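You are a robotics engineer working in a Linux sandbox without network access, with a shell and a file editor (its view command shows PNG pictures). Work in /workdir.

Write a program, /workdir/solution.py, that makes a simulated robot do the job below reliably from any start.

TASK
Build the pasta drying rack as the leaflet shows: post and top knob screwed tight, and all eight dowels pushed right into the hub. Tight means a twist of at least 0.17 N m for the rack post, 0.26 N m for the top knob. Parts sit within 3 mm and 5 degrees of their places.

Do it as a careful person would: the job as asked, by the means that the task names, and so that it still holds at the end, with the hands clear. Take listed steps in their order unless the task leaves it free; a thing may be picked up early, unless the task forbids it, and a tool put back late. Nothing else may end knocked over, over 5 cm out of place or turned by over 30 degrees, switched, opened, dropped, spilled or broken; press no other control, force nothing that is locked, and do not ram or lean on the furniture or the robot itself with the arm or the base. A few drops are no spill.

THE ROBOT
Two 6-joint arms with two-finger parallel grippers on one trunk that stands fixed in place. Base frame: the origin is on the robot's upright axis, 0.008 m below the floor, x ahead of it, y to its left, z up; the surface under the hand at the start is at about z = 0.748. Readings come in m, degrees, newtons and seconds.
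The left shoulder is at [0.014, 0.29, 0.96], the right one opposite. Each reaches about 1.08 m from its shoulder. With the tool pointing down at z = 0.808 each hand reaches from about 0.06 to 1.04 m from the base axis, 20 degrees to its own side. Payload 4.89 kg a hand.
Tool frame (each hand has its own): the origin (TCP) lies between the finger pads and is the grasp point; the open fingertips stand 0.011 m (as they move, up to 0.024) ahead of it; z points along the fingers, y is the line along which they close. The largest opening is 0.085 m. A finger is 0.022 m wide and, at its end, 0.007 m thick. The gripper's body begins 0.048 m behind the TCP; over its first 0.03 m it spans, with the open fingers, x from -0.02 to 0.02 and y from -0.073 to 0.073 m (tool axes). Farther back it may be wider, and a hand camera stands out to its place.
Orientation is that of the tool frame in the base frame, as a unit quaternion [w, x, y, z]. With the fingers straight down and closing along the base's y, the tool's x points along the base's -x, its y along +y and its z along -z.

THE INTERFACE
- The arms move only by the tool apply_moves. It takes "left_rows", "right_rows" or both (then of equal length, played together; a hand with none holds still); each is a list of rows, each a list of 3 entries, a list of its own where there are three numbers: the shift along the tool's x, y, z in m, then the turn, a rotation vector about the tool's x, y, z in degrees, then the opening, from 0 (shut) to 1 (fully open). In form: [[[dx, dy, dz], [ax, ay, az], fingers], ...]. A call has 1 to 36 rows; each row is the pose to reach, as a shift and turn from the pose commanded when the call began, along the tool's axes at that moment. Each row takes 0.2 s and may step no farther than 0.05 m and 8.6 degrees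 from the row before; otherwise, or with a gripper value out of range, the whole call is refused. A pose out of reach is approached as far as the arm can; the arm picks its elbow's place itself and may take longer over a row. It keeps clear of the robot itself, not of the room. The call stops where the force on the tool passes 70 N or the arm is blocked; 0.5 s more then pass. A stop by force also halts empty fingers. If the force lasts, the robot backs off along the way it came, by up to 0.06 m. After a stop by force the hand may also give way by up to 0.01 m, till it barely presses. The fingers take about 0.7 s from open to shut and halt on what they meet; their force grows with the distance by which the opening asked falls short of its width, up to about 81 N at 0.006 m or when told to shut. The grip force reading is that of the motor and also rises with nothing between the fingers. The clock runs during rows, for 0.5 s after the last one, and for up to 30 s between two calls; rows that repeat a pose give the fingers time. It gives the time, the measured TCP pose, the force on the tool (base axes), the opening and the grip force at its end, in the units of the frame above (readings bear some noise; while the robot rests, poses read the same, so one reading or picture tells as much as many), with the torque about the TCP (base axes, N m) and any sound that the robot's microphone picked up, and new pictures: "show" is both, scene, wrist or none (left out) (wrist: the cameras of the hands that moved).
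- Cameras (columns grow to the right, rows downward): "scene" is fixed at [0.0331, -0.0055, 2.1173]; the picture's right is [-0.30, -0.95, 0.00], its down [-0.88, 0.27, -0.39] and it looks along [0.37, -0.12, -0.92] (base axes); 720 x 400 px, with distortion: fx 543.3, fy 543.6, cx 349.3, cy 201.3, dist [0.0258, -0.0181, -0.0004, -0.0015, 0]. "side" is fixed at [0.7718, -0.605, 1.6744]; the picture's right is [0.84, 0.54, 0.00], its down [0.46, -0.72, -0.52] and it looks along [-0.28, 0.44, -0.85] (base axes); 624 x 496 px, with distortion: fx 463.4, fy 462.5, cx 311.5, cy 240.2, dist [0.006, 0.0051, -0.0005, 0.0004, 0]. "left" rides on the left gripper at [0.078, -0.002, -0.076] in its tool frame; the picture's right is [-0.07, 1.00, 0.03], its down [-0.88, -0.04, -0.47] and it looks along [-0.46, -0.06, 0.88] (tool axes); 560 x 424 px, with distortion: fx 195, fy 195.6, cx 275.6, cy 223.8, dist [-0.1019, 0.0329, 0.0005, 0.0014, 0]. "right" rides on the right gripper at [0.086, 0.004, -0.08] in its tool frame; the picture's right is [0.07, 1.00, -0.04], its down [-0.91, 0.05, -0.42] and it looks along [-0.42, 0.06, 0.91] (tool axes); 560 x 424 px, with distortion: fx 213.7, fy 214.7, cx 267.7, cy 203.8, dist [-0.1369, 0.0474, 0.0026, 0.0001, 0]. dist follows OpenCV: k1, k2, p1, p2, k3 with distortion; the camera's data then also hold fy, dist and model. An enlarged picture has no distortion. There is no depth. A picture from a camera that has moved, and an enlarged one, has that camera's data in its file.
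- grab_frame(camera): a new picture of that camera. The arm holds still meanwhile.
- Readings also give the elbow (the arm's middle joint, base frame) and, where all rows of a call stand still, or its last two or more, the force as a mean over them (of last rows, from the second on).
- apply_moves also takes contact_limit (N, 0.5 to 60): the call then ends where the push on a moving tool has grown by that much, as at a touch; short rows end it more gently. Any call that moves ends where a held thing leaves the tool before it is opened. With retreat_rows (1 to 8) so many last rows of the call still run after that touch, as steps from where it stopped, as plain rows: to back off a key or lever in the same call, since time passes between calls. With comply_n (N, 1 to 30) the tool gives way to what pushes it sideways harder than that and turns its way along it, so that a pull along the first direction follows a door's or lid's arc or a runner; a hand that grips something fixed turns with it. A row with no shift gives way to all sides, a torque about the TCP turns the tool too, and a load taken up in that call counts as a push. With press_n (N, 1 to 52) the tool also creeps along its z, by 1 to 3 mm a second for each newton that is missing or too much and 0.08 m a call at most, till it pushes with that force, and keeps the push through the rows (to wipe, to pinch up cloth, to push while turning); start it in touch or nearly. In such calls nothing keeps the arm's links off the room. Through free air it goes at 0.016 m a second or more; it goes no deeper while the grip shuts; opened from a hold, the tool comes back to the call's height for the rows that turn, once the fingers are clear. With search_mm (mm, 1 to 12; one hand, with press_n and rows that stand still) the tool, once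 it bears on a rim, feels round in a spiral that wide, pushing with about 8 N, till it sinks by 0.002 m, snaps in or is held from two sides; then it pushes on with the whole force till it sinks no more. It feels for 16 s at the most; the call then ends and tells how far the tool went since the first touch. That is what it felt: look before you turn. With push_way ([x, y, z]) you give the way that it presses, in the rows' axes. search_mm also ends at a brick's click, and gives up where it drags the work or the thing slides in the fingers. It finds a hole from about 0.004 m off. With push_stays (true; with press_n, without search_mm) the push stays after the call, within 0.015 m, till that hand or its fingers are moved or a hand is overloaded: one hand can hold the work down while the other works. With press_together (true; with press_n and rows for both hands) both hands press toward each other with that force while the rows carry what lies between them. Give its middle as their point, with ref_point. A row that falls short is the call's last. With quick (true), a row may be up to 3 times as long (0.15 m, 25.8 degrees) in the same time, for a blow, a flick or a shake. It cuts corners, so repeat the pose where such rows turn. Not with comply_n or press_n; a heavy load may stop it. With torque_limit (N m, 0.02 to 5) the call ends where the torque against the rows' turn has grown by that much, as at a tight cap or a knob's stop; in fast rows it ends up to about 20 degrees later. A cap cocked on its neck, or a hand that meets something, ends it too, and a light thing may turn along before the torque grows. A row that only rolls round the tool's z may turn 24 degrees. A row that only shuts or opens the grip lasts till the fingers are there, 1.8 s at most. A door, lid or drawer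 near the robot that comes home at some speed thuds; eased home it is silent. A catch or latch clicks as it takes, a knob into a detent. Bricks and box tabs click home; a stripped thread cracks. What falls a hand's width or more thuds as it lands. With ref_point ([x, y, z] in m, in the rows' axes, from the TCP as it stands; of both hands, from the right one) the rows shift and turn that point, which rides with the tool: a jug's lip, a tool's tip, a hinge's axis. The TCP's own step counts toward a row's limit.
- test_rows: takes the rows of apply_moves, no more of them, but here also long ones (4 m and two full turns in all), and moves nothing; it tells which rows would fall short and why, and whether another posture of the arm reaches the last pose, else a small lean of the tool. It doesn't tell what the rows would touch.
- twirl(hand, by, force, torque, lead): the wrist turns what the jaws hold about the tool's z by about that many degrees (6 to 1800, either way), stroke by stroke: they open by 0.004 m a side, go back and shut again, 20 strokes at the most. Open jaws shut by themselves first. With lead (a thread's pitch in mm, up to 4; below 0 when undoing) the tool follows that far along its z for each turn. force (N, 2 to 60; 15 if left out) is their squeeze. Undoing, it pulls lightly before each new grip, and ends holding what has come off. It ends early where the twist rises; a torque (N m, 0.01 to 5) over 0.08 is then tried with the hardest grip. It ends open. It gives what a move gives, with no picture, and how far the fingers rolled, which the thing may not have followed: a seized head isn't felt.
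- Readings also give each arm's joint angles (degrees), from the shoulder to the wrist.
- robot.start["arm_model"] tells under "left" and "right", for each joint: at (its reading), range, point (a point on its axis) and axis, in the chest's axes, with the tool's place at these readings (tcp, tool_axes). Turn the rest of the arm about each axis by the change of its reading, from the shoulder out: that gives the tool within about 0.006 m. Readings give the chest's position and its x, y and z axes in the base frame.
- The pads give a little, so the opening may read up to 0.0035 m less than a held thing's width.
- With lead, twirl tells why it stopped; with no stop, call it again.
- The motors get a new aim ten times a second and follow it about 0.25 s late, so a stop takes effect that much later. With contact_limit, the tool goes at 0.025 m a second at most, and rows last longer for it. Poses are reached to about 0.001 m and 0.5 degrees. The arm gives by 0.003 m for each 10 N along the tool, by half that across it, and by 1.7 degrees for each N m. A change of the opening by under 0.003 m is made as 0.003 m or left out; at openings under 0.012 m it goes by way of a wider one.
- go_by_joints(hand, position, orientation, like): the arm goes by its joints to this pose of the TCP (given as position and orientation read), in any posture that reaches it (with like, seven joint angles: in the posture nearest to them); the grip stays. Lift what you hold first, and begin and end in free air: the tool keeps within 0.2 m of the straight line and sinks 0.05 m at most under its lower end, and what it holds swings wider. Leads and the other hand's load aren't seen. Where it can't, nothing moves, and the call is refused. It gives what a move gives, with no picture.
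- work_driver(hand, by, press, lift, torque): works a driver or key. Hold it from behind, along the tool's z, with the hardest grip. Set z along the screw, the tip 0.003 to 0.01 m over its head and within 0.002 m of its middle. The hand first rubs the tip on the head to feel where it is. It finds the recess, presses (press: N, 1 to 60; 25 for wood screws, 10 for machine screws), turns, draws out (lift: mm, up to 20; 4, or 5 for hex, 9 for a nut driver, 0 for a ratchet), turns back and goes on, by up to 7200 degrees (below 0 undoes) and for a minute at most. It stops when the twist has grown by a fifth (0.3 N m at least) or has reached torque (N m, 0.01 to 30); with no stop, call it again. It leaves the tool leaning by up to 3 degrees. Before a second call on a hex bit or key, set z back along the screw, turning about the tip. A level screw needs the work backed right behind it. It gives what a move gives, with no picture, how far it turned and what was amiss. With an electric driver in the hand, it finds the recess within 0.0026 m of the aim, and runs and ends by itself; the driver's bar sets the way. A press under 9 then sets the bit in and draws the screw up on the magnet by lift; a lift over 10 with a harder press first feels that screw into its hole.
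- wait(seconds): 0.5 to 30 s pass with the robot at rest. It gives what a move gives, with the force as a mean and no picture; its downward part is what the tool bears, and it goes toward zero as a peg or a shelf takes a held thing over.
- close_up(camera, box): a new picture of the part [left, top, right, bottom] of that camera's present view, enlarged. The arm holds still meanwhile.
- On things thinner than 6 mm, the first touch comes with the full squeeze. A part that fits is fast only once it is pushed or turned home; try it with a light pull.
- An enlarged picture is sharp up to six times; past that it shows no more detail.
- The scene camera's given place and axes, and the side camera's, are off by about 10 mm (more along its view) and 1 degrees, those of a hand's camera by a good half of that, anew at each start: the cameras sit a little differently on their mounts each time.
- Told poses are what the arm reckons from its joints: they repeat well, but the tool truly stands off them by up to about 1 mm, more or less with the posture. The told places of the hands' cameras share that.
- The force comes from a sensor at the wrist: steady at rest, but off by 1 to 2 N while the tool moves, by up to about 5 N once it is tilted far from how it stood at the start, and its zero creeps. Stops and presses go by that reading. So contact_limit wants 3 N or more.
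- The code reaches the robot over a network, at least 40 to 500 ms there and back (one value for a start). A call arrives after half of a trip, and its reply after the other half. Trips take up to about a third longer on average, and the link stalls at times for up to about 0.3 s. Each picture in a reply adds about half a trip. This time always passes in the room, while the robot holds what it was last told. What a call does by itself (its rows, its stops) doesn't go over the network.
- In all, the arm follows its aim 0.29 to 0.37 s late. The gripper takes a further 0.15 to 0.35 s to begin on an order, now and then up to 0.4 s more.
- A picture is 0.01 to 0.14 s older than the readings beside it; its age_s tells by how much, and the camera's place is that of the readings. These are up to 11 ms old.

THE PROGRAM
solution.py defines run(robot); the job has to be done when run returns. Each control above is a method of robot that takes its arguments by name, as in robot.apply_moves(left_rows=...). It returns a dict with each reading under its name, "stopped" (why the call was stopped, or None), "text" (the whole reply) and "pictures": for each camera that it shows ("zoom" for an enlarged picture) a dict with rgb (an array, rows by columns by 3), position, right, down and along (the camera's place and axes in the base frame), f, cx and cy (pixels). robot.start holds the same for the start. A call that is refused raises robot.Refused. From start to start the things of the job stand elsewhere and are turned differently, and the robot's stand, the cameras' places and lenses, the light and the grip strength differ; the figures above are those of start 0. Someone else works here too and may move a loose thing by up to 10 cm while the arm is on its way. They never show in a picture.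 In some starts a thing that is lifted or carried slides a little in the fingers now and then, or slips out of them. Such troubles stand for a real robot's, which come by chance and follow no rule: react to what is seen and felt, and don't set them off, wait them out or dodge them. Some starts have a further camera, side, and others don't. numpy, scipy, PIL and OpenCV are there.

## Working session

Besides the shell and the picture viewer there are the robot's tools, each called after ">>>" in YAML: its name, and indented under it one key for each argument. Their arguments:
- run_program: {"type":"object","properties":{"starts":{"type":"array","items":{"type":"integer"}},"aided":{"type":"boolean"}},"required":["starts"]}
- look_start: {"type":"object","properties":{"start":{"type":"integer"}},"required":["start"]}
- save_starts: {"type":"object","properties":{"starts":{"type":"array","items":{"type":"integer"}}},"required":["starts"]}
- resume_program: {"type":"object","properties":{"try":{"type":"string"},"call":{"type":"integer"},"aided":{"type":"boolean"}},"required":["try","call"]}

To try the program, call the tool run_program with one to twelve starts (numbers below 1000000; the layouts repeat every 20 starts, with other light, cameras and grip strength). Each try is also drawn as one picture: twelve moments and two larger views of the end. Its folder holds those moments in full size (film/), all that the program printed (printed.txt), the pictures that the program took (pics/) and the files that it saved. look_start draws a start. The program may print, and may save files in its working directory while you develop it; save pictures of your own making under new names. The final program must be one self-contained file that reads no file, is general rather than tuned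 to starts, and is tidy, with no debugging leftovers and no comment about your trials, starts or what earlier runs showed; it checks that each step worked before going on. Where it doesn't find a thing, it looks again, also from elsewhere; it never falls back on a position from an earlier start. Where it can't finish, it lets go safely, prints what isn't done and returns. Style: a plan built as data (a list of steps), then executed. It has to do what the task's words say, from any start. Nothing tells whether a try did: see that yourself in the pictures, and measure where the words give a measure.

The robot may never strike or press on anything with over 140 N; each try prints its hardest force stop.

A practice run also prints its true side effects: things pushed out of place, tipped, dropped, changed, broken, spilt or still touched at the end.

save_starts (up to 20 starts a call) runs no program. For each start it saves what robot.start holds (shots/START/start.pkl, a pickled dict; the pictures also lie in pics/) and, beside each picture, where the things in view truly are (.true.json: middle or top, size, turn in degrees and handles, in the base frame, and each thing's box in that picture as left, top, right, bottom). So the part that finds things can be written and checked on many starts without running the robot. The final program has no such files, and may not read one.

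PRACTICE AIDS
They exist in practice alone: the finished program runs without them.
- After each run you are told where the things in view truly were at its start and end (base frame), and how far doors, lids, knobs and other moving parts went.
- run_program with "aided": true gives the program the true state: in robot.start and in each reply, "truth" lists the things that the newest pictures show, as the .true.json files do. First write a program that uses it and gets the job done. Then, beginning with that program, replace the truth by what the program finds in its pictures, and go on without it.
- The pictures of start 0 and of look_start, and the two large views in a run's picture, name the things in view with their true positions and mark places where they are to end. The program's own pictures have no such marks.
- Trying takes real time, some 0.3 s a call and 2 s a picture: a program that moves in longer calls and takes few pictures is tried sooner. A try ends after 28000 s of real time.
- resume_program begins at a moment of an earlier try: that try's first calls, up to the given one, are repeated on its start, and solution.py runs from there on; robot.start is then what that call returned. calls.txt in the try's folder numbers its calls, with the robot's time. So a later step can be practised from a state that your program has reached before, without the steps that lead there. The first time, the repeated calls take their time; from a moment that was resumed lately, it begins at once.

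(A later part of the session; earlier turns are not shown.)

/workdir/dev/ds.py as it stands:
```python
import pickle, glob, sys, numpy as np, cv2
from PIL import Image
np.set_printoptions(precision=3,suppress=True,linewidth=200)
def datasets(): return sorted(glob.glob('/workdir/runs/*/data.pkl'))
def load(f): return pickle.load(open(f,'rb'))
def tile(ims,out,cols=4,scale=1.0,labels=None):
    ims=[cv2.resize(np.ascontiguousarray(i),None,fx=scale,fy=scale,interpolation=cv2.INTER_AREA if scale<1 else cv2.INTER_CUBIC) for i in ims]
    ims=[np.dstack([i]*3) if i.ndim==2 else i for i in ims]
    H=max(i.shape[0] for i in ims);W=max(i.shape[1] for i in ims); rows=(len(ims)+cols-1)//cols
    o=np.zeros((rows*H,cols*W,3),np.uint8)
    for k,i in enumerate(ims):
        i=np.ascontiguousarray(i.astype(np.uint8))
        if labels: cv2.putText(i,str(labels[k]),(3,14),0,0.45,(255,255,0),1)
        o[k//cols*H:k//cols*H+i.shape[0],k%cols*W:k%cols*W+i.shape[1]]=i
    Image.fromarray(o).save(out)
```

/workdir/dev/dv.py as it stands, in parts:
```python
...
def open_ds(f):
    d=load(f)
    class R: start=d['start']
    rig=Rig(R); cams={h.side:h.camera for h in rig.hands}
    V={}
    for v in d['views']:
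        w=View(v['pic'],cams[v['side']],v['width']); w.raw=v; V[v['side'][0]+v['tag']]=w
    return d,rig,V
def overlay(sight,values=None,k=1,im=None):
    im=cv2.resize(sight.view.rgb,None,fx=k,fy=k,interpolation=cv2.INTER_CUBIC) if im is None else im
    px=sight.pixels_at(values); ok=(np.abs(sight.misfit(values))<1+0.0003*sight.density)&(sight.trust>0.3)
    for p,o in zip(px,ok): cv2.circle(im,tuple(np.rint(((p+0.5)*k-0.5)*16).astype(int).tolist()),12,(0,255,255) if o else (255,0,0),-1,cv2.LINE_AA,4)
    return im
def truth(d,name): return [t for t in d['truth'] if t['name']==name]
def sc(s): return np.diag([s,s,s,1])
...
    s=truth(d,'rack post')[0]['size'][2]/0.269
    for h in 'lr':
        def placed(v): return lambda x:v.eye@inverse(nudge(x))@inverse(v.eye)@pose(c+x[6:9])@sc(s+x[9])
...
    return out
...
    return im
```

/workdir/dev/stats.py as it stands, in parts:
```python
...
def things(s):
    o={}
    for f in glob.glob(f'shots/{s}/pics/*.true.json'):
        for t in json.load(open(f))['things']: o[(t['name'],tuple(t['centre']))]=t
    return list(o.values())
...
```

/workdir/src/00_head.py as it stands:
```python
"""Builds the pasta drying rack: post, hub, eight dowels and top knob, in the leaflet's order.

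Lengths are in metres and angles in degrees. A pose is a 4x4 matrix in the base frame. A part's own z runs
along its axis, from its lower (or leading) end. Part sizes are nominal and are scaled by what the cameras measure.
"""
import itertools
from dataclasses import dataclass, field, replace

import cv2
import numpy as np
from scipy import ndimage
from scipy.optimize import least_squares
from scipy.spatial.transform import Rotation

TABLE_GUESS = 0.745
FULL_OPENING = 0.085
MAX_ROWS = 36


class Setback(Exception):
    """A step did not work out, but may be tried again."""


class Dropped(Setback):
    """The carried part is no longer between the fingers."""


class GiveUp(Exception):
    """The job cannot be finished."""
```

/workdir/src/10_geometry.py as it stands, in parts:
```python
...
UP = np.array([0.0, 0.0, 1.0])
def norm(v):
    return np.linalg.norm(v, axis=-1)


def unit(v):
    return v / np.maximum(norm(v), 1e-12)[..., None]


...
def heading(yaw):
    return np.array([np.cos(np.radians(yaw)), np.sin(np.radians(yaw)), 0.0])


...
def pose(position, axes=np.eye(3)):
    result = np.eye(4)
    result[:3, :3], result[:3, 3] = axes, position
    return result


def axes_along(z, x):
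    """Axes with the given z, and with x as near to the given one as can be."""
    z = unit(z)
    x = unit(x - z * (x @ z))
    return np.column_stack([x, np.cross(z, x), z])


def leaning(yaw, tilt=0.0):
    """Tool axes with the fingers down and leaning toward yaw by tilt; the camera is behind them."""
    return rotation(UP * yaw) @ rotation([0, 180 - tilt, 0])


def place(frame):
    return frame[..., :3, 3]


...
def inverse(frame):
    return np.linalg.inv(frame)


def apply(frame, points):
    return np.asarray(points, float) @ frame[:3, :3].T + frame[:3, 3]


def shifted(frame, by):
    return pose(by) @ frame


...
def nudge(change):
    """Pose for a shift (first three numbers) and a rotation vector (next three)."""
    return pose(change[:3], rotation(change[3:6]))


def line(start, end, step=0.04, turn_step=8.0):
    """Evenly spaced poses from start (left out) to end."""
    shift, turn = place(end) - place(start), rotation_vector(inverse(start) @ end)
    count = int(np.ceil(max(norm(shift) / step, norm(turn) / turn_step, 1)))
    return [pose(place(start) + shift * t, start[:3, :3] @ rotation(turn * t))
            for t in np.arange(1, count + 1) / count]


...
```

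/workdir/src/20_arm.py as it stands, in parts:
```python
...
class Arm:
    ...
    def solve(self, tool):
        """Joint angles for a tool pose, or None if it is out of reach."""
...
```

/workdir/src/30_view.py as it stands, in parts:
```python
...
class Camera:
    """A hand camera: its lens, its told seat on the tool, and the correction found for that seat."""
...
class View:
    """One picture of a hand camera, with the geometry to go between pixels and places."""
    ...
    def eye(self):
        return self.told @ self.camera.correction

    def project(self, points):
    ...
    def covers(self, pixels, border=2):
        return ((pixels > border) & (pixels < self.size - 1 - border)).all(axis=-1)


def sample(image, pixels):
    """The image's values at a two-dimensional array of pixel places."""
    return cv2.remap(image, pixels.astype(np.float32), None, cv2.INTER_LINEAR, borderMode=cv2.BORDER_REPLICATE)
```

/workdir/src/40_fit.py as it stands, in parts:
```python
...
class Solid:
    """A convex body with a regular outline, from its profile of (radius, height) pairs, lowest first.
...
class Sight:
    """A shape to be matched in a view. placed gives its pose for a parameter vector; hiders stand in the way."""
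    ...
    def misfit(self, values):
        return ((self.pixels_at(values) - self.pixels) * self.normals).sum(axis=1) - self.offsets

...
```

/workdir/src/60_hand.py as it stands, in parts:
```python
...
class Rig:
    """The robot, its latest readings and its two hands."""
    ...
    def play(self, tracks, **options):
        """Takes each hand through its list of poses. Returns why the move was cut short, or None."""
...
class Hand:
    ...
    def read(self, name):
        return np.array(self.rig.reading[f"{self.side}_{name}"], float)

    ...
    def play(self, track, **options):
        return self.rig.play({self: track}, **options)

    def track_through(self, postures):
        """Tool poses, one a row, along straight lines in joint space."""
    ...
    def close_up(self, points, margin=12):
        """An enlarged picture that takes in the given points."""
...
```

View /workdir/viz/t.png

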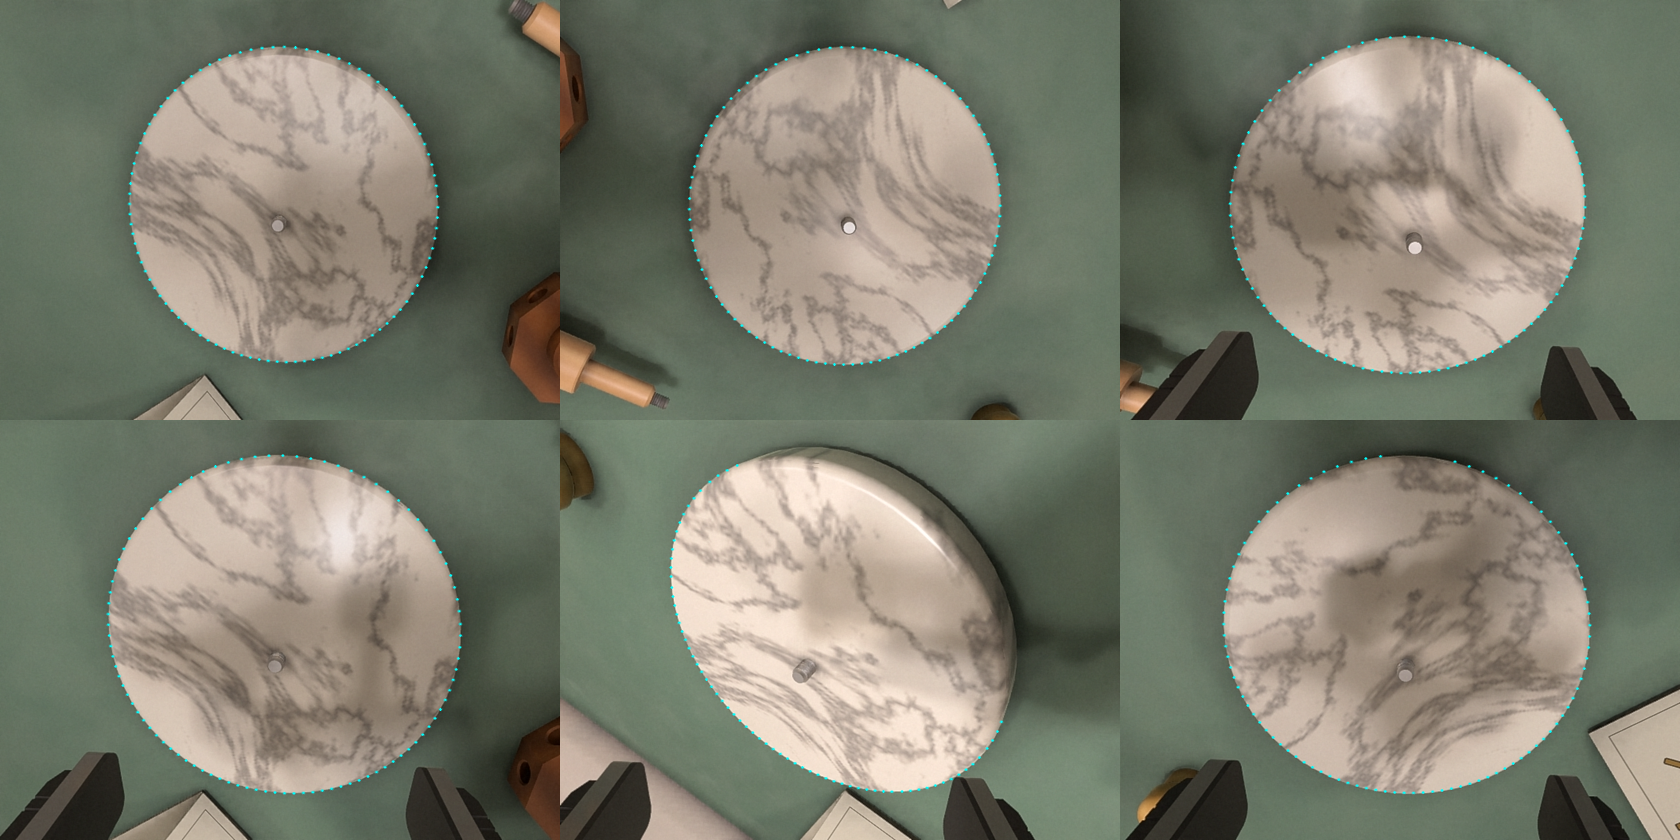

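```bash
cd /workdir && cat >> dev/dv.py <<'E'
def calibrate_ds(d,V):
    ft=truth(d,'marble foot')[0]; c=np.array([*ft['centre'][:2],ft['foot_top_z'][0]]); out={}
    F=[Solid([(0.0848,0.002),(0.0848,0.019),(0.0844,0.0205),(0.0833,0.0216),(0.082,0.022)],sides=96,traced_from=1,spacing=0.006)]
    s=truth(d,'rack post')[0]['size'][2]/0.269
    for h in 'lr':
        def placed(v): return lambda x:v.eye@inverse(nudge(x))@inverse(v.eye)@pose(c+x[6:9])@sc(s+x[9])
        S=[Sight(V[f'{h}c{i}'],F,placed(V[f'{h}c{i}'])) for i in range(5)]
        x,sup=fit(S,[.006]*3+[.7]*3+[.02]*3+[.05],0.025); S[0].view.camera.correction=nudge(x); out[h]=(c+x[6:9],s+x[9])
    return out
def loose_view(path):
    p=load(path); return View(p,Camera(p,np.eye(4)),0.085)
def section(view,origin,axis,rmax,z0,z1,px=0.0001):
    "picture sampled on the plane through the axis that faces the camera, with a mm grid"
    side=unit(np.cross(axis,place(view.eye)-origin)); r,z=np.meshgrid(np.arange(-rmax,rmax,px),np.arange(z1,z0,-px))
    im=sample(view.rgb,view.project(origin+r[...,None]*side+z[...,None]*axis)).copy()
    for k in np.arange(np.ceil(z0*200)*5,z1*1000,5): y=int(round((z1-k/1000)/px)); im[min(y,len(im)-1),::6]=255; cv2.putText(im,str(int(k)),(0,y-1),0,0.35,(255,255,0))
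    for k in np.arange(-int(rmax*200)*5,rmax*1000,5): x=int(round((rmax+k/1000)/px)); im[::6,min(x,im.shape[1]-1)]=255
    return im
E
cat > /tmp/a.py <<'E'
exec(open('/workdir/dev/dv.py').read())
POST=[Solid([(0.015,0.016),(0.015,0.22)],creases=(0,1),spacing=0.004),Solid([(0.0145,0),(0.0145,0.016)]),Solid([(0.007,0.22),(0.007,0.26)]),Solid([(0.004,0.26),(0.004,0.269)],sides=16)]
ims=[]
for f in datasets()[:2]:
    d,rig,V=open_ds(f); o=calibrate_ds(d,V); c,s=o['r']; t=truth(d,'rack post')[0]; a=heading(t['yaw']+90); a*=-np.sign(a[1])
    T=pose(np.array(t['centre'])-a*0.1345*s,axes_along(a,UP))
    S=[Sight(V[k],POST,lambda x:T@nudge(x)@sc(s)) for k in ('rpost','lw0','rw1')]
    x,sup=fit(S,[.003]*3+[1,1,0.01],0.006); print(x,sup,s); T=T@nudge(x)
    for k in ('rpost',)+(('lc1',) if not ims else ('rknobw',)):
        v=V[k]
        class W: eye=inverse(T@sc(s))@v.eye; project=staticmethod(lambda p:v.project(apply(T@sc(s),p)))
        ims.append(section(W,np.zeros(3),UP,0.02,0.21,0.275))
        if k=='rpost': ims.append(section(W,np.zeros(3),UP,0.02,-0.01,0.055))
tile(ims,'/workdir/viz/t.png',6)
HUB=[Solid([(0.036,0),(0.036,0.026)],sides=8,creases=(0,1)),Solid([(0.018,0.026),(0.018,0.038),(0.016,0.04)],creases=(0,1))]
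KNOB=[Solid([(0.015,0),(0.015,0.013)]),Solid([(0.015,0.013),(0.018,0.018),(0.018,0.028),(0.0165,0.031),(0.012,0.034)])]
ims=[]
for f,shape,c in (('004_start0/hub1',HUB,[0.574,-0.019,0.748]),('004_start0/knob2',KNOB,[0.634,-0.382,0.748]),('004_start0/knob1',KNOB,[0.634,-0.382,0.748])):
    v=loose_view('/workdir/runs/'+f+'.pkl'); T=pose(c)
    for it in range(2):
        S=[Sight(v,shape,lambda x:T@nudge(x)@sc(1.082))]; x,sup=fit(S,[.006]*3+[1,1,5],0.01); print(x,sup)
        im=overlay(S[0],x,1.5); T=T@nudge(x)
    if f[-5:]!='knob1': ims.append(im)
    else:
        class W: eye=inverse(T@sc(1.082))@v.eye; project=staticmethod(lambda p:v.project(apply(T@sc(1.082),p)))
        ims.append(section(W,np.zeros(3),UP,0.025,-0.01,0.045))
tile(ims,'/workdir/viz/t2.png',3,0.8)
E
python3 /tmp/a.py
```

```text
[ 0.002  0.001 -0.002  0.351  0.341  0.   ] 0.8022901683954891 1.0819937362480825Traceback (most recent call last):
  File "/tmp/a.py", line 12, in <module>
    ims.append(section(W,np.zeros(3),UP,0.02,0.21,0.275))
               ~~~~~~~^^^^^^^^^^^^^^^^^^^^^^^^^^^^^^^^^^
  File "<string>", line 34, in section
AttributeError: type object 'W' has no attribute 'rgb'
```

View /workdir/viz/t.png

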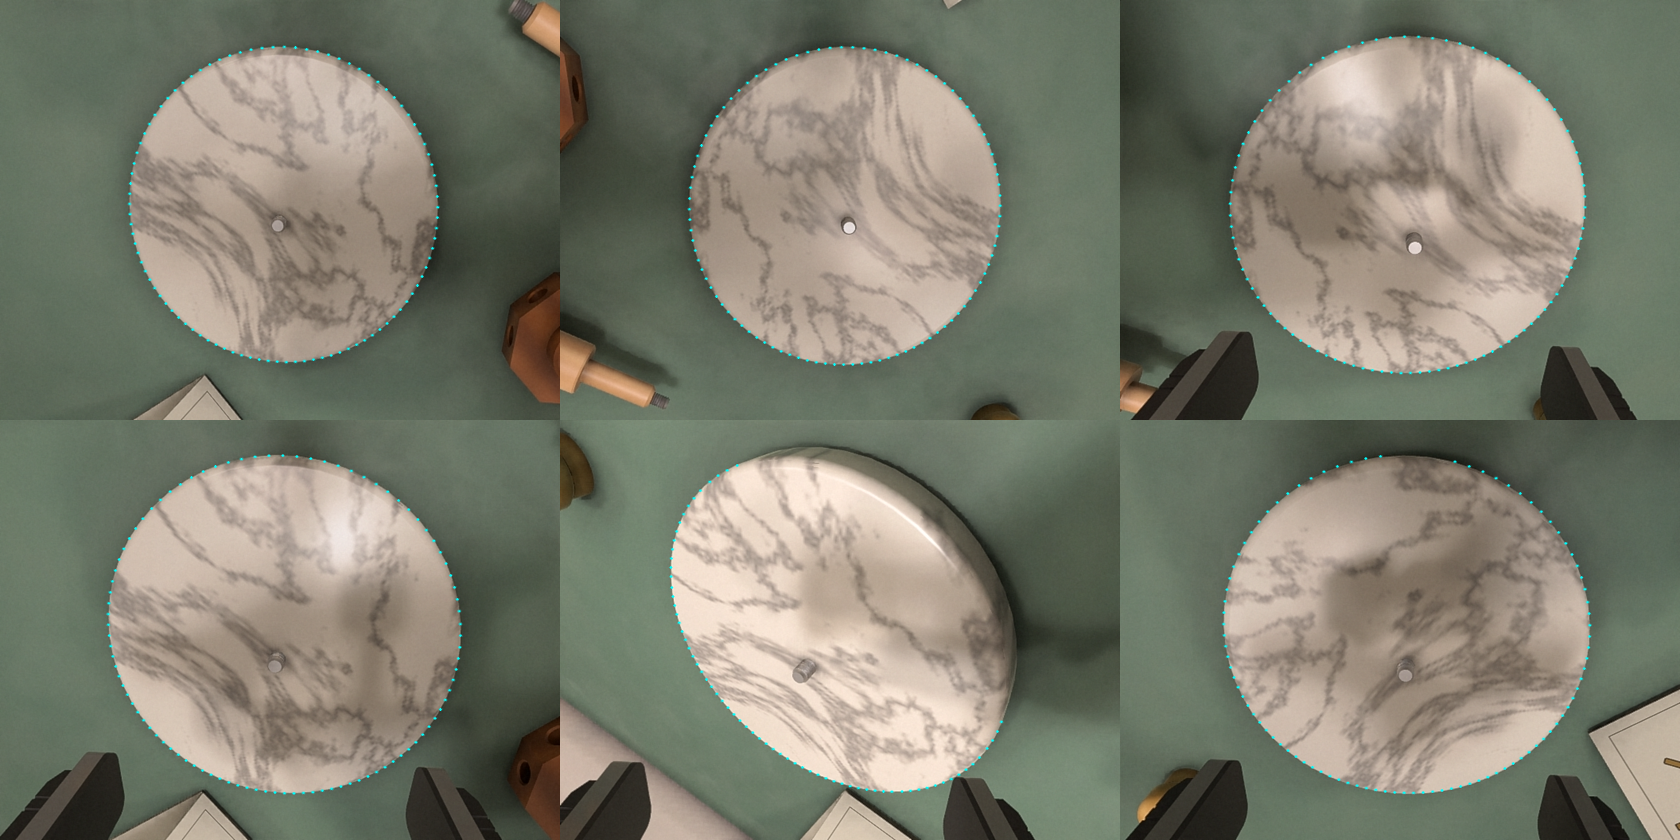

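View /workdir/viz/t2.png

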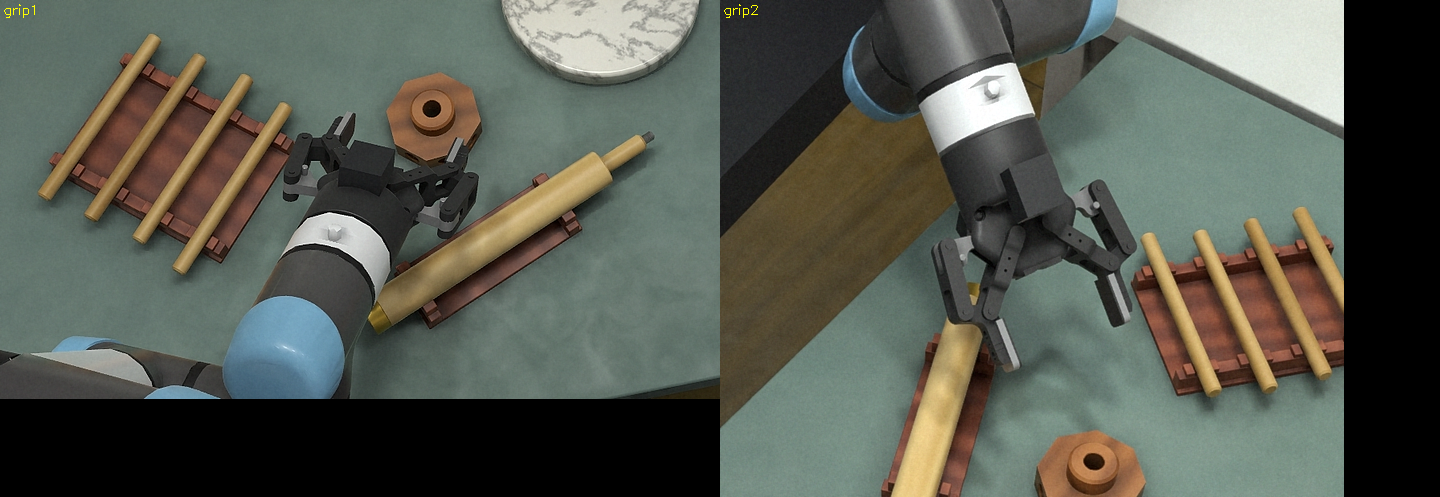

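```bash
cd /workdir && cat > dev/collect2.py <<'E'
import pickle
def run(robot):
    d=pickle.load(open('/workdir/runs/018_start100/data.pkl','rb'))
    class R: start=d['start']
    rig=Rig(R); rig.robot=robot; rig.reading=robot.start; out={}
    def go(h,*Ts):
        h.aim=h.now; t=h.track_through([h.angles]+[h.arm.solve(T) for T in Ts]); h.play(t+t[-1:]*2)
    def snap(h,tag,p,r):
        v=h.close_up(np.array([p+r*heading(a) for a in range(0,360,45)]),4); out[tag]=dict(side=h.side,rgb=v.rgb,told=v.told,f=v.focal[0],cx=v.middle[0],cy=v.middle[1])
    h=rig.hands[1]; s=1.082; c=np.array([0.455,-0.06,0.784]); a=-heading(108)
    def eye(p,R): return pose(p-R@place(h.camera.seat),R)
    R0=leaning(18,0); go(h,pose([0.5,-0.25,1.0],R0))
    for tag,p in(('top',c+a*0.11*s),('mid',c),('brass',c-a*0.125*s)):
        go(h,eye(p+UP*0.14,R0)); snap(h,tag,p,0.04 if tag!='mid' else 0.16)
    p=np.array([0.574,-0.019,0.77])
    go(h,pose(p+UP*0.08,R0)); snap(h,'hub0',p,0.05)
    go(h,pose(p+UP*0.045,leaning(60,10))); snap(h,'hub1',p,0.05)
    go(h,pose(p+UP*0.06-0.07*heading(90),leaning(90,30))); snap(h,'hub2',p,0.05)
    p=np.array([0.634,-0.382,0.766]); go(h,shifted(h.now,UP*0.05),pose(p+UP*0.09,R0)); snap(h,'knob0',p,0.03)
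    go(h,pose(p+UP*0.035,R0)); snap(h,'knob1',p,0.03)
    go(h,pose(p+UP*0.08-0.04*heading(-45),leaning(-45,10)),pose(p+UP*0.025-0.04*heading(-45),leaning(-45,40))); snap(h,'knob2',p,0.03)
    p=np.array([0.458,-0.438,0.774]); go(h,shifted(h.now,UP*0.08),eye(p+UP*0.14+0.08*heading(19),R0)); snap(h,'dowel0',p+0.08*heading(19),0.03); snap(h,'dowel1',p,0.1)
    pickle.dump(out,open('shapes.pkl','wb'))
E
cat src/00_head.py src/10_geometry.py src/20_arm.py src/30_view.py src/60_hand.py dev/collect2.py > solution.py
```

```text
(no output)
```

>>> resume_program:
  try: "018_start100"
  call: 62
  aided: true

```text
start 100: the program ran to its end; ended at 132 s after 22 calls; force stops 0; side effects: none; picture: runs/019_start100/film.png
truly, at the start (base frame, m): marble foot middle [0.659, -0.197, 0.765], turned 9.0 degrees; rack hub middle [0.574, -0.019, 0.77], turned -90.0 degrees; drying dowel middle [0.656, 0.264, 0.774], turned -134.0 degrees; drying dowel middle [0.626, 0.228, 0.774], turned -134.0 degrees; drying dowel middle [0.595, 0.192, 0.774], turned -134.0 degrees; drying dowel middle [0.558, 0.164, 0.774], turned -134.0 degrees; drying dowel middle [0.439, -0.394, 0.774], turned -71.0 degrees; drying dowel middle [0.458, -0.438, 0.774], turned -71.0 degrees; drying dowel middle [0.466, -0.483, 0.774], turned -71.0 degrees; drying dowel middle [0.484, -0.526, 0.774], turned -71.0 degrees; rack post middle [0.455, -0.06, 0.784], turned 18.0 degrees; top knob middle [0.634, -0.382, 0.766], turned 11.0 degrees; dowel cradle middle [0.462, -0.46, 0.76], turned -71.0 degrees; balsamic bottle middle [0.73, -0.597, 0.824], turned 98.0 degrees; post cradle middle [0.448, -0.034, 0.764], turned 18.0 degrees; tumbler middle [0.577, -0.676, 0.794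], turned 122.0 degrees
truly, at the end (base frame, m): marble foot middle [0.659, -0.197, 0.765], turned 9.0 degrees; rack hub middle [0.574, -0.019, 0.77], turned -90.0 degrees; drying dowel middle [0.656, 0.264, 0.774], turned -134.0 degrees; drying dowel middle [0.626, 0.228, 0.774], turned -134.0 degrees; drying dowel middle [0.595, 0.192, 0.774], turned -134.0 degrees; drying dowel middle [0.558, 0.164, 0.774], turned -134.0 degrees; drying dowel middle [0.439, -0.394, 0.774], turned -71.0 degrees; drying dowel middle [0.458, -0.438, 0.774], turned -71.0 degrees; drying dowel middle [0.466, -0.483, 0.774], turned -71.0 degrees; drying dowel middle [0.484, -0.526, 0.774], turned -71.0 degrees; rack post middle [0.455, -0.06, 0.784], turned 18.0 degrees; top knob middle [0.634, -0.382, 0.766], turned 11.0 degrees; dowel cradle middle [0.462, -0.46, 0.76], turned -71.0 degrees; balsamic bottle middle [0.73, -0.597, 0.824], turned 98.0 degrees; tumbler middle [0.577, -0.676, 0.794], turned 122.0 degrees; post cradle middle [0.448, -0.034, 0.764], turned 18.0 degrees
```

```bash
cd /workdir && cat > /tmp/b.py <<'E'
exec(open('/workdir/dev/dv.py').read())
d,rig,V=open_ds(datasets()[0]); o=calibrate_ds(d,V); c,s=o['r']; print(o)
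W={k:View(p,rig.hands[1].camera,0.085,told=p['told']) for k,p in load('/workdir/runs/019_start100/shapes.pkl').items()}
def sec(v,T,*a):
    class Q: rgb=v.rgb; eye=inverse(T)@v.eye; project=staticmethod(lambda p:v.project(apply(T,p)))
    return section(Q,np.zeros(3),UP,*a)
E
cat > /tmp/a.py <<'E'
exec(open('/tmp/b.py').read())
POST=[Solid([(0.015,0.016),(0.015,0.22)],creases=(0,1),spacing=0.004),Solid([(0.0135,0),(0.0135,0.016)]),Solid([(0.007,0.22),(0.007,0.26)]),Solid([(0.004,0.26),(0.004,0.269)],sides=16)]
t=truth(d,'rack post')[0]; a=heading(t['yaw']+90); a*=-np.sign(a[1])
T=pose(np.array(t['centre'])-a*0.1345*s,axes_along(a,UP))
S=[Sight(W[k],POST,lambda x:T@nudge(x)@sc(s)) for k in ('top','mid','brass')]
x,sup=fit(S,[.003]*3+[1,1,0.01],0.006); print(x*[1000,1000,1000,1,1,1],sup,s); P=T@nudge(x)@sc(s)
ims=[sec(W['top'],P,0.02,0.21,0.275),sec(W['brass'],P,0.02,-0.01,0.055)]
KNOB=[Solid([(0.015,0),(0.015,0.013)]),Solid([(0.015,0.013),(0.018,0.018),(0.018,0.028),(0.0165,0.031),(0.012,0.034)])]
T=pose([0.634,-0.382,c[2]]); S=[Sight(W[k],KNOB,lambda x:T@nudge(x)@sc(s)) for k in ('knob0','knob1','knob2')]
x,sup=fit(S,[.003]*3+[.01,.01,0.01],0.006); print(x*1000,sup); ims+=[overlay(q,x,1.5)[:,150:690] for q in S[1:]]
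HUB=[Solid([(0.036,0),(0.036,0.026)],sides=8,creases=(0,1)),Solid([(0.018,0.026),(0.018,0.038),(0.016,0.04)],creases=(0,1))]
T=pose([0.574,-0.019,c[2]]); S=[Sight(W[k],HUB,lambda x:T@nudge(x)@sc(s)) for k in ('hub0','hub1','hub2')]
x,sup=fit(S,[.003]*3+[.01,.01,5],0.006); print(x*[1000,1000,1000,1,1,1],sup); ims+=[overlay(q,x,1.5)[:,150:690] for q in S[1:]]
DOWEL=[Solid([(0.006,0),(0.006,0.16)],sides=24,spacing=0.004)]
a=heading(19); T=pose(np.array([0.458,-0.438,0.774])+a*0.08*s,axes_along(-a,UP)); S=[Sight(W[k],DOWEL,lambda x:T@nudge(x)@sc(s)) for k in ('dowel0','dowel1')]+[Sight(V['rdowel'],DOWEL,lambda x:T@nudge(x)@sc(s))]
x,sup=fit(S,[.003]*3+[1,1,.01],0.006); print(x*[1000,1000,1000,1,1,1],sup); ims+=[sec(W['dowel0'],T@nudge(x)@sc(s),0.012,-0.005,0.025,0.00005),overlay(S[2],x,1.5)[:,150:690]]
tile(ims,'/workdir/viz/t.png',4,0.9)
E
python3 /tmp/a.py
```

```text
{'l': (array([ 0.659, -0.197,  0.748]), np.float64(1.0834960589575666)), 'r': (array([ 0.659, -0.197,  0.749]), np.float64(1.0819937362480825))}
[ 0.152  0.152 -0.316  0.192 -0.198  0.   ] 0.6640055916664976 1.0819937362480825
[ 0.907  0.573 -0.878  0.088 -0.641  0.077] 0.786682954231965
[ 0.417  0.735 -1.925  0.002 -0.002  0.366] 0.6147289193800752
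[ 0.779 -0.456 -0.109  0.101  0.623 -0.   ] 0.8333333333333334
```

View /workdir/viz/t.png

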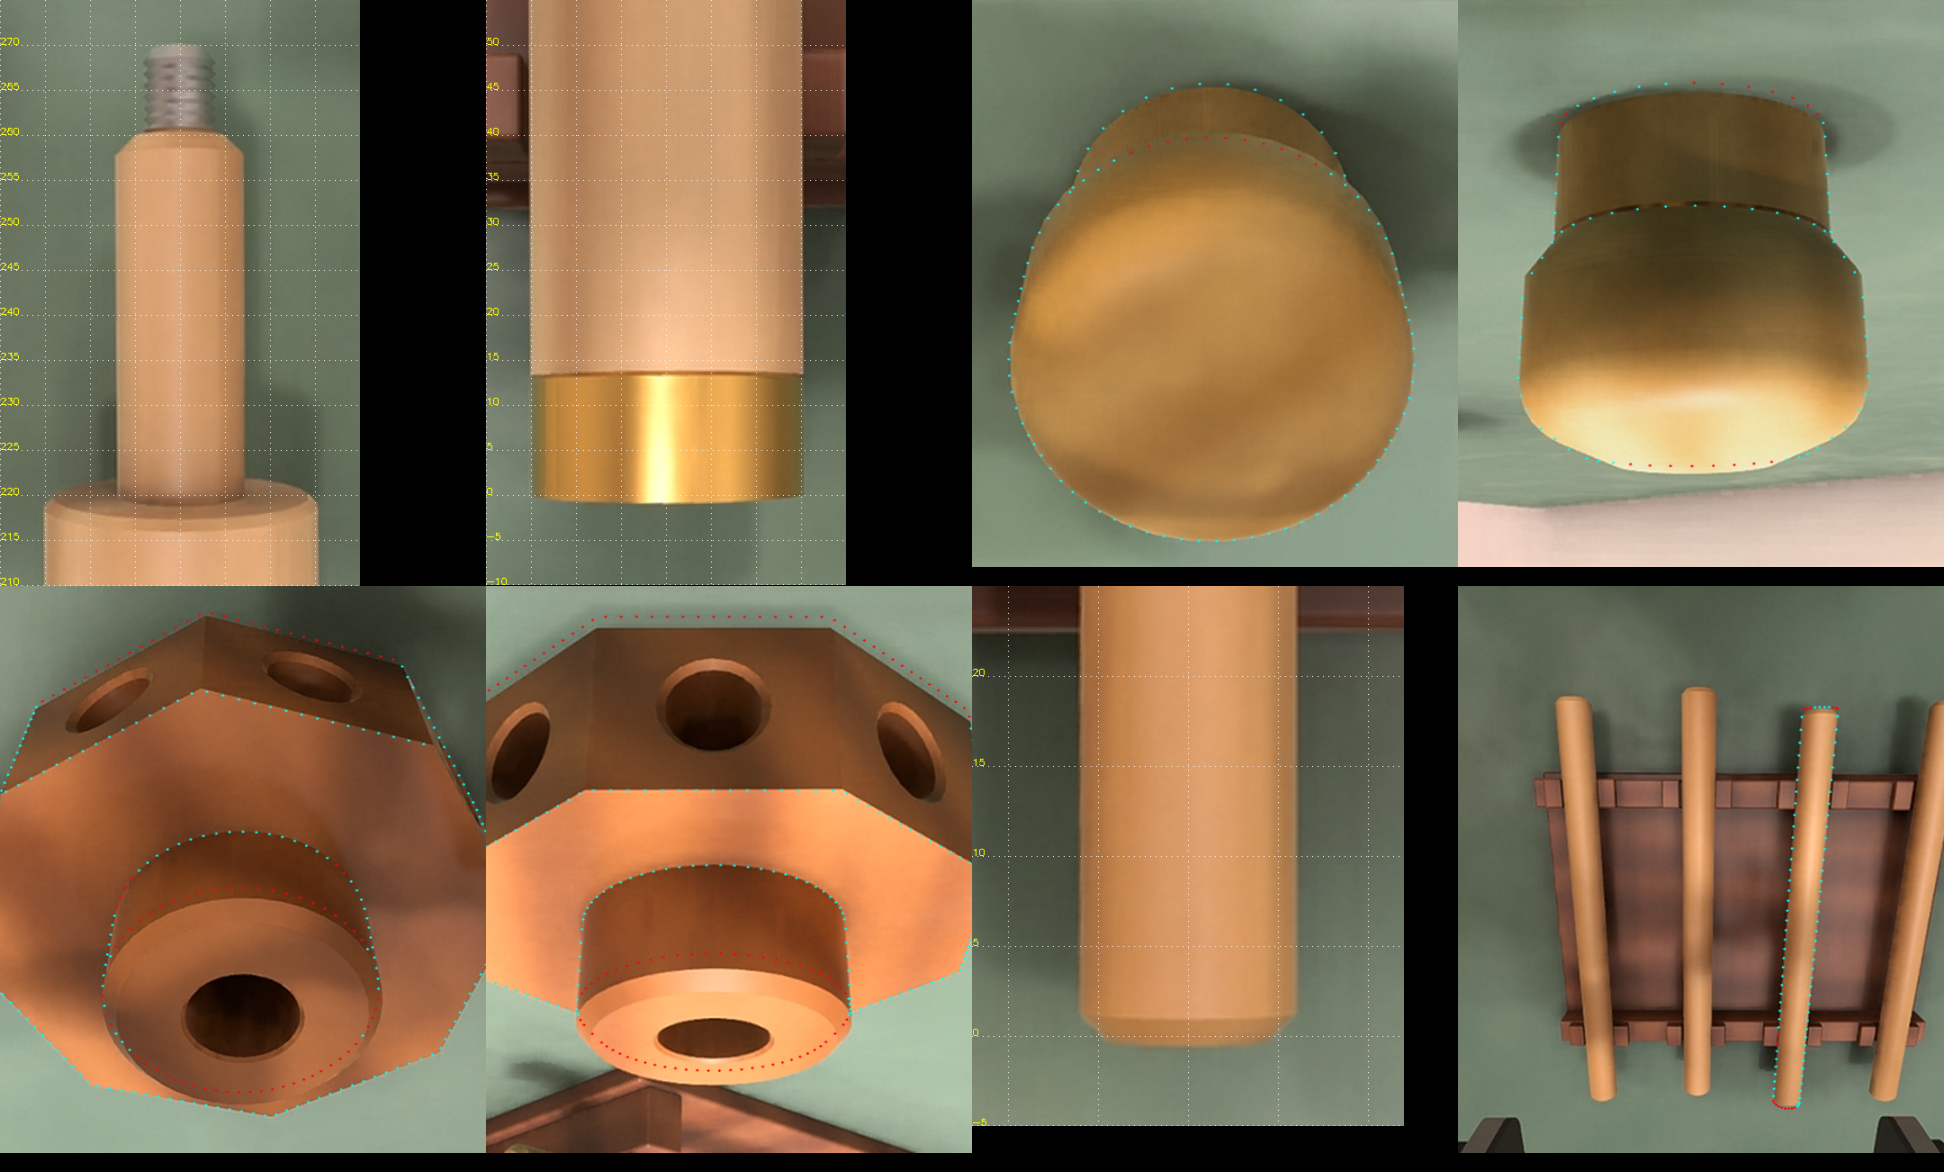

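```bash
cd /workdir && cat > /tmp/a.py <<'E'
exec(open('/tmp/b.py').read())
def opt(make,p0,T,keys,spread):
    p=np.array(p0,float)
    def cost(p):
        S=[Sight(W[k],make(*p/1000),lambda x:T@nudge(x)@sc(s)) for k in keys]; x,sup=fit(S,spread,0.004)
        return np.mean([np.mean(np.minimum(np.abs(q.misfit(x))/q.density*1000,0.5)) for q in S]),x,sup,S
    best=cost(p)
    for step in (0.8,0.4,0.2):
        for rep in range(2):
            for i in range(len(p)):
                for sg in (1,-1):
                    q=p.copy(); q[i]+=sg*step; r=cost(q)
                    if r[0]<best[0]-2e-4: best,p=r,q; break
    print(p,best[0],best[1]*[1000,1000,1000,1,1,1],best[2]); return [overlay(q,best[1]) for q in best[3]]
ims=opt(lambda a,b,c,d_,e,f,g,h:[Solid([(g,0),(g,a)]),Solid([(g,a),(h,b),(h,c),(d_,e),(f,0.034)])],[12,18,27,16,31,10,15,18],pose([0.634,-0.382,c[2]]),('knob0','knob1','knob2'),[.003]*3+[.01]*3)
ims+=opt(lambda a,b,c,d_,e:[Solid([(a,0),(a,b)],sides=8,creases=(0,1)),Solid([(c,b),(c,d_),(e,0.04)],creases=(1,))],[36,24,18,38,16],pose([0.574,-0.019,c[2]]),('hub0','hub1','hub2'),[.003]*3+[.01,.01,5])
tile(ims,'/workdir/viz/t.png',3,0.9)
E
time python3 /tmp/a.py
```

```text
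{'l': (array([ 0.659, -0.197,  0.748]), np.float64(1.0834960589575666)), 'r': (array([ 0.659, -0.197,  0.749]), np.float64(1.0819937362480825))}
[12.  20.  27.4 15.6 31.   8.8 15.  18. ] 0.12672694941977083 [ 0.882  0.583  0.216 -0.001  0.     0.   ] 0.7392094185330809
[36. 24. 18. 38. 16.] 0.09703998183566513 [ 0.395  0.71   0.221  0.002 -0.002  0.361] 0.9109883513185565
real	0m24.367s
user	0m37.161s
sys	0m0.478s
```

```bash
cd /workdir && cat > /tmp/a.py <<'E'
exec(open('/workdir/dev/dv.py').read())
from stats import things
cols={'marble foot':(90,90,255),'rack hub':(255,0,0),'rack post':(220,180,0),'drying dowel':(255,140,0),'top knob':(0,160,160),'dowel cradle':(120,0,120),'table':(0,160,0)}
A=np.full((700,800,3),255,np.uint8); B=A.copy()
for s in range(60):
    d=load(f'/workdir/shots/{s}/start.pkl'); T=things(s)
    for cam,p in d['pictures'].items():
        v=View(p,Camera(p,np.eye(4)),0.085); ft=[t for t in T if t['name']=='marble foot'][0]
        g=np.stack(np.meshgrid(np.arange(-.25,.2,.005),np.arange(-.5,.5,.005),[-.016]),-1)[:,:,0]+ft['centre']; px=v.project(g); ok=v.covers(px)
        L=np.log(cv2.GaussianBlur(v.rgb.astype(np.float32),(0,0),0.8)+8); F=np.dstack([L[...,0]-L[...,1],L[...,1]-L[...,2],L[...,1]])
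        f=sample(F,px)[ok]; 
        if len(f)<500: continue
        gr=0.5*f[:,1]-f[:,0]; tab=np.median(f[gr>np.percentile(gr,65)],0)
        def dot(f,n):
            cv2.circle(A,(int(100+f[0]*600),int(560-f[1]*600)),2,cols[n],-1); cv2.circle(B,(int(100+f[0]*600),int(350-f[2]*250)),2,cols[n],-1)
        cv2.circle(A,(int(300+tab[0]*600),int(250-tab[1]*600)),1,(0,0,0),-1)
        for t in T:
            if t['name'] not in cols: continue
            c=v.project(np.array(t['centre']))
            if not v.covers(c,15): continue
            k=int(max(3,0.02*v.focal[0]/norm(place(v.eye)-t['centre']))); c=c.astype(int); w=F[c[1]-min(k,14):c[1]+k+1,c[0]-min(k,14):c[0]+k+1].reshape(-1,3)-tab
            if t['name']!='marble foot': w=w[w[:,0]>0.28]
            else: w=w[w[:,2]>0]
            if len(w)<12: continue
            if t['name'] in('drying dowel','rack post'): w=w[w[:,2]>np.percentile(w[:,2],80)]
            if t['name']=='dowel cradle': w=w[w[:,2]<np.percentile(w[:,2],50)]
            dot(np.median(w,0),t['name'])
for im,y0,k in((A,560,600),(B,350,250)):
    for x in np.arange(0,1.2,.1): cv2.line(im,(int(100+x*600),0),(int(100+x*600),700),(200,200,200)); cv2.putText(im,'%.1f'%x,(int(100+x*600),695),0,.4,(0,0,0))
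    for y in np.arange(-1.2,1.2,.2): cv2.line(im,(0,int(y0-y*k)),(800,int(y0-y*k)),(200,200,200)); cv2.putText(im,'%.1f'%y,(0,int(y0-y*k)),0,.4,(0,0,0))
tile([A,B],'/workdir/viz/t.png',2)
E
python3 /tmp/a.py
```

```text
(no output)
```

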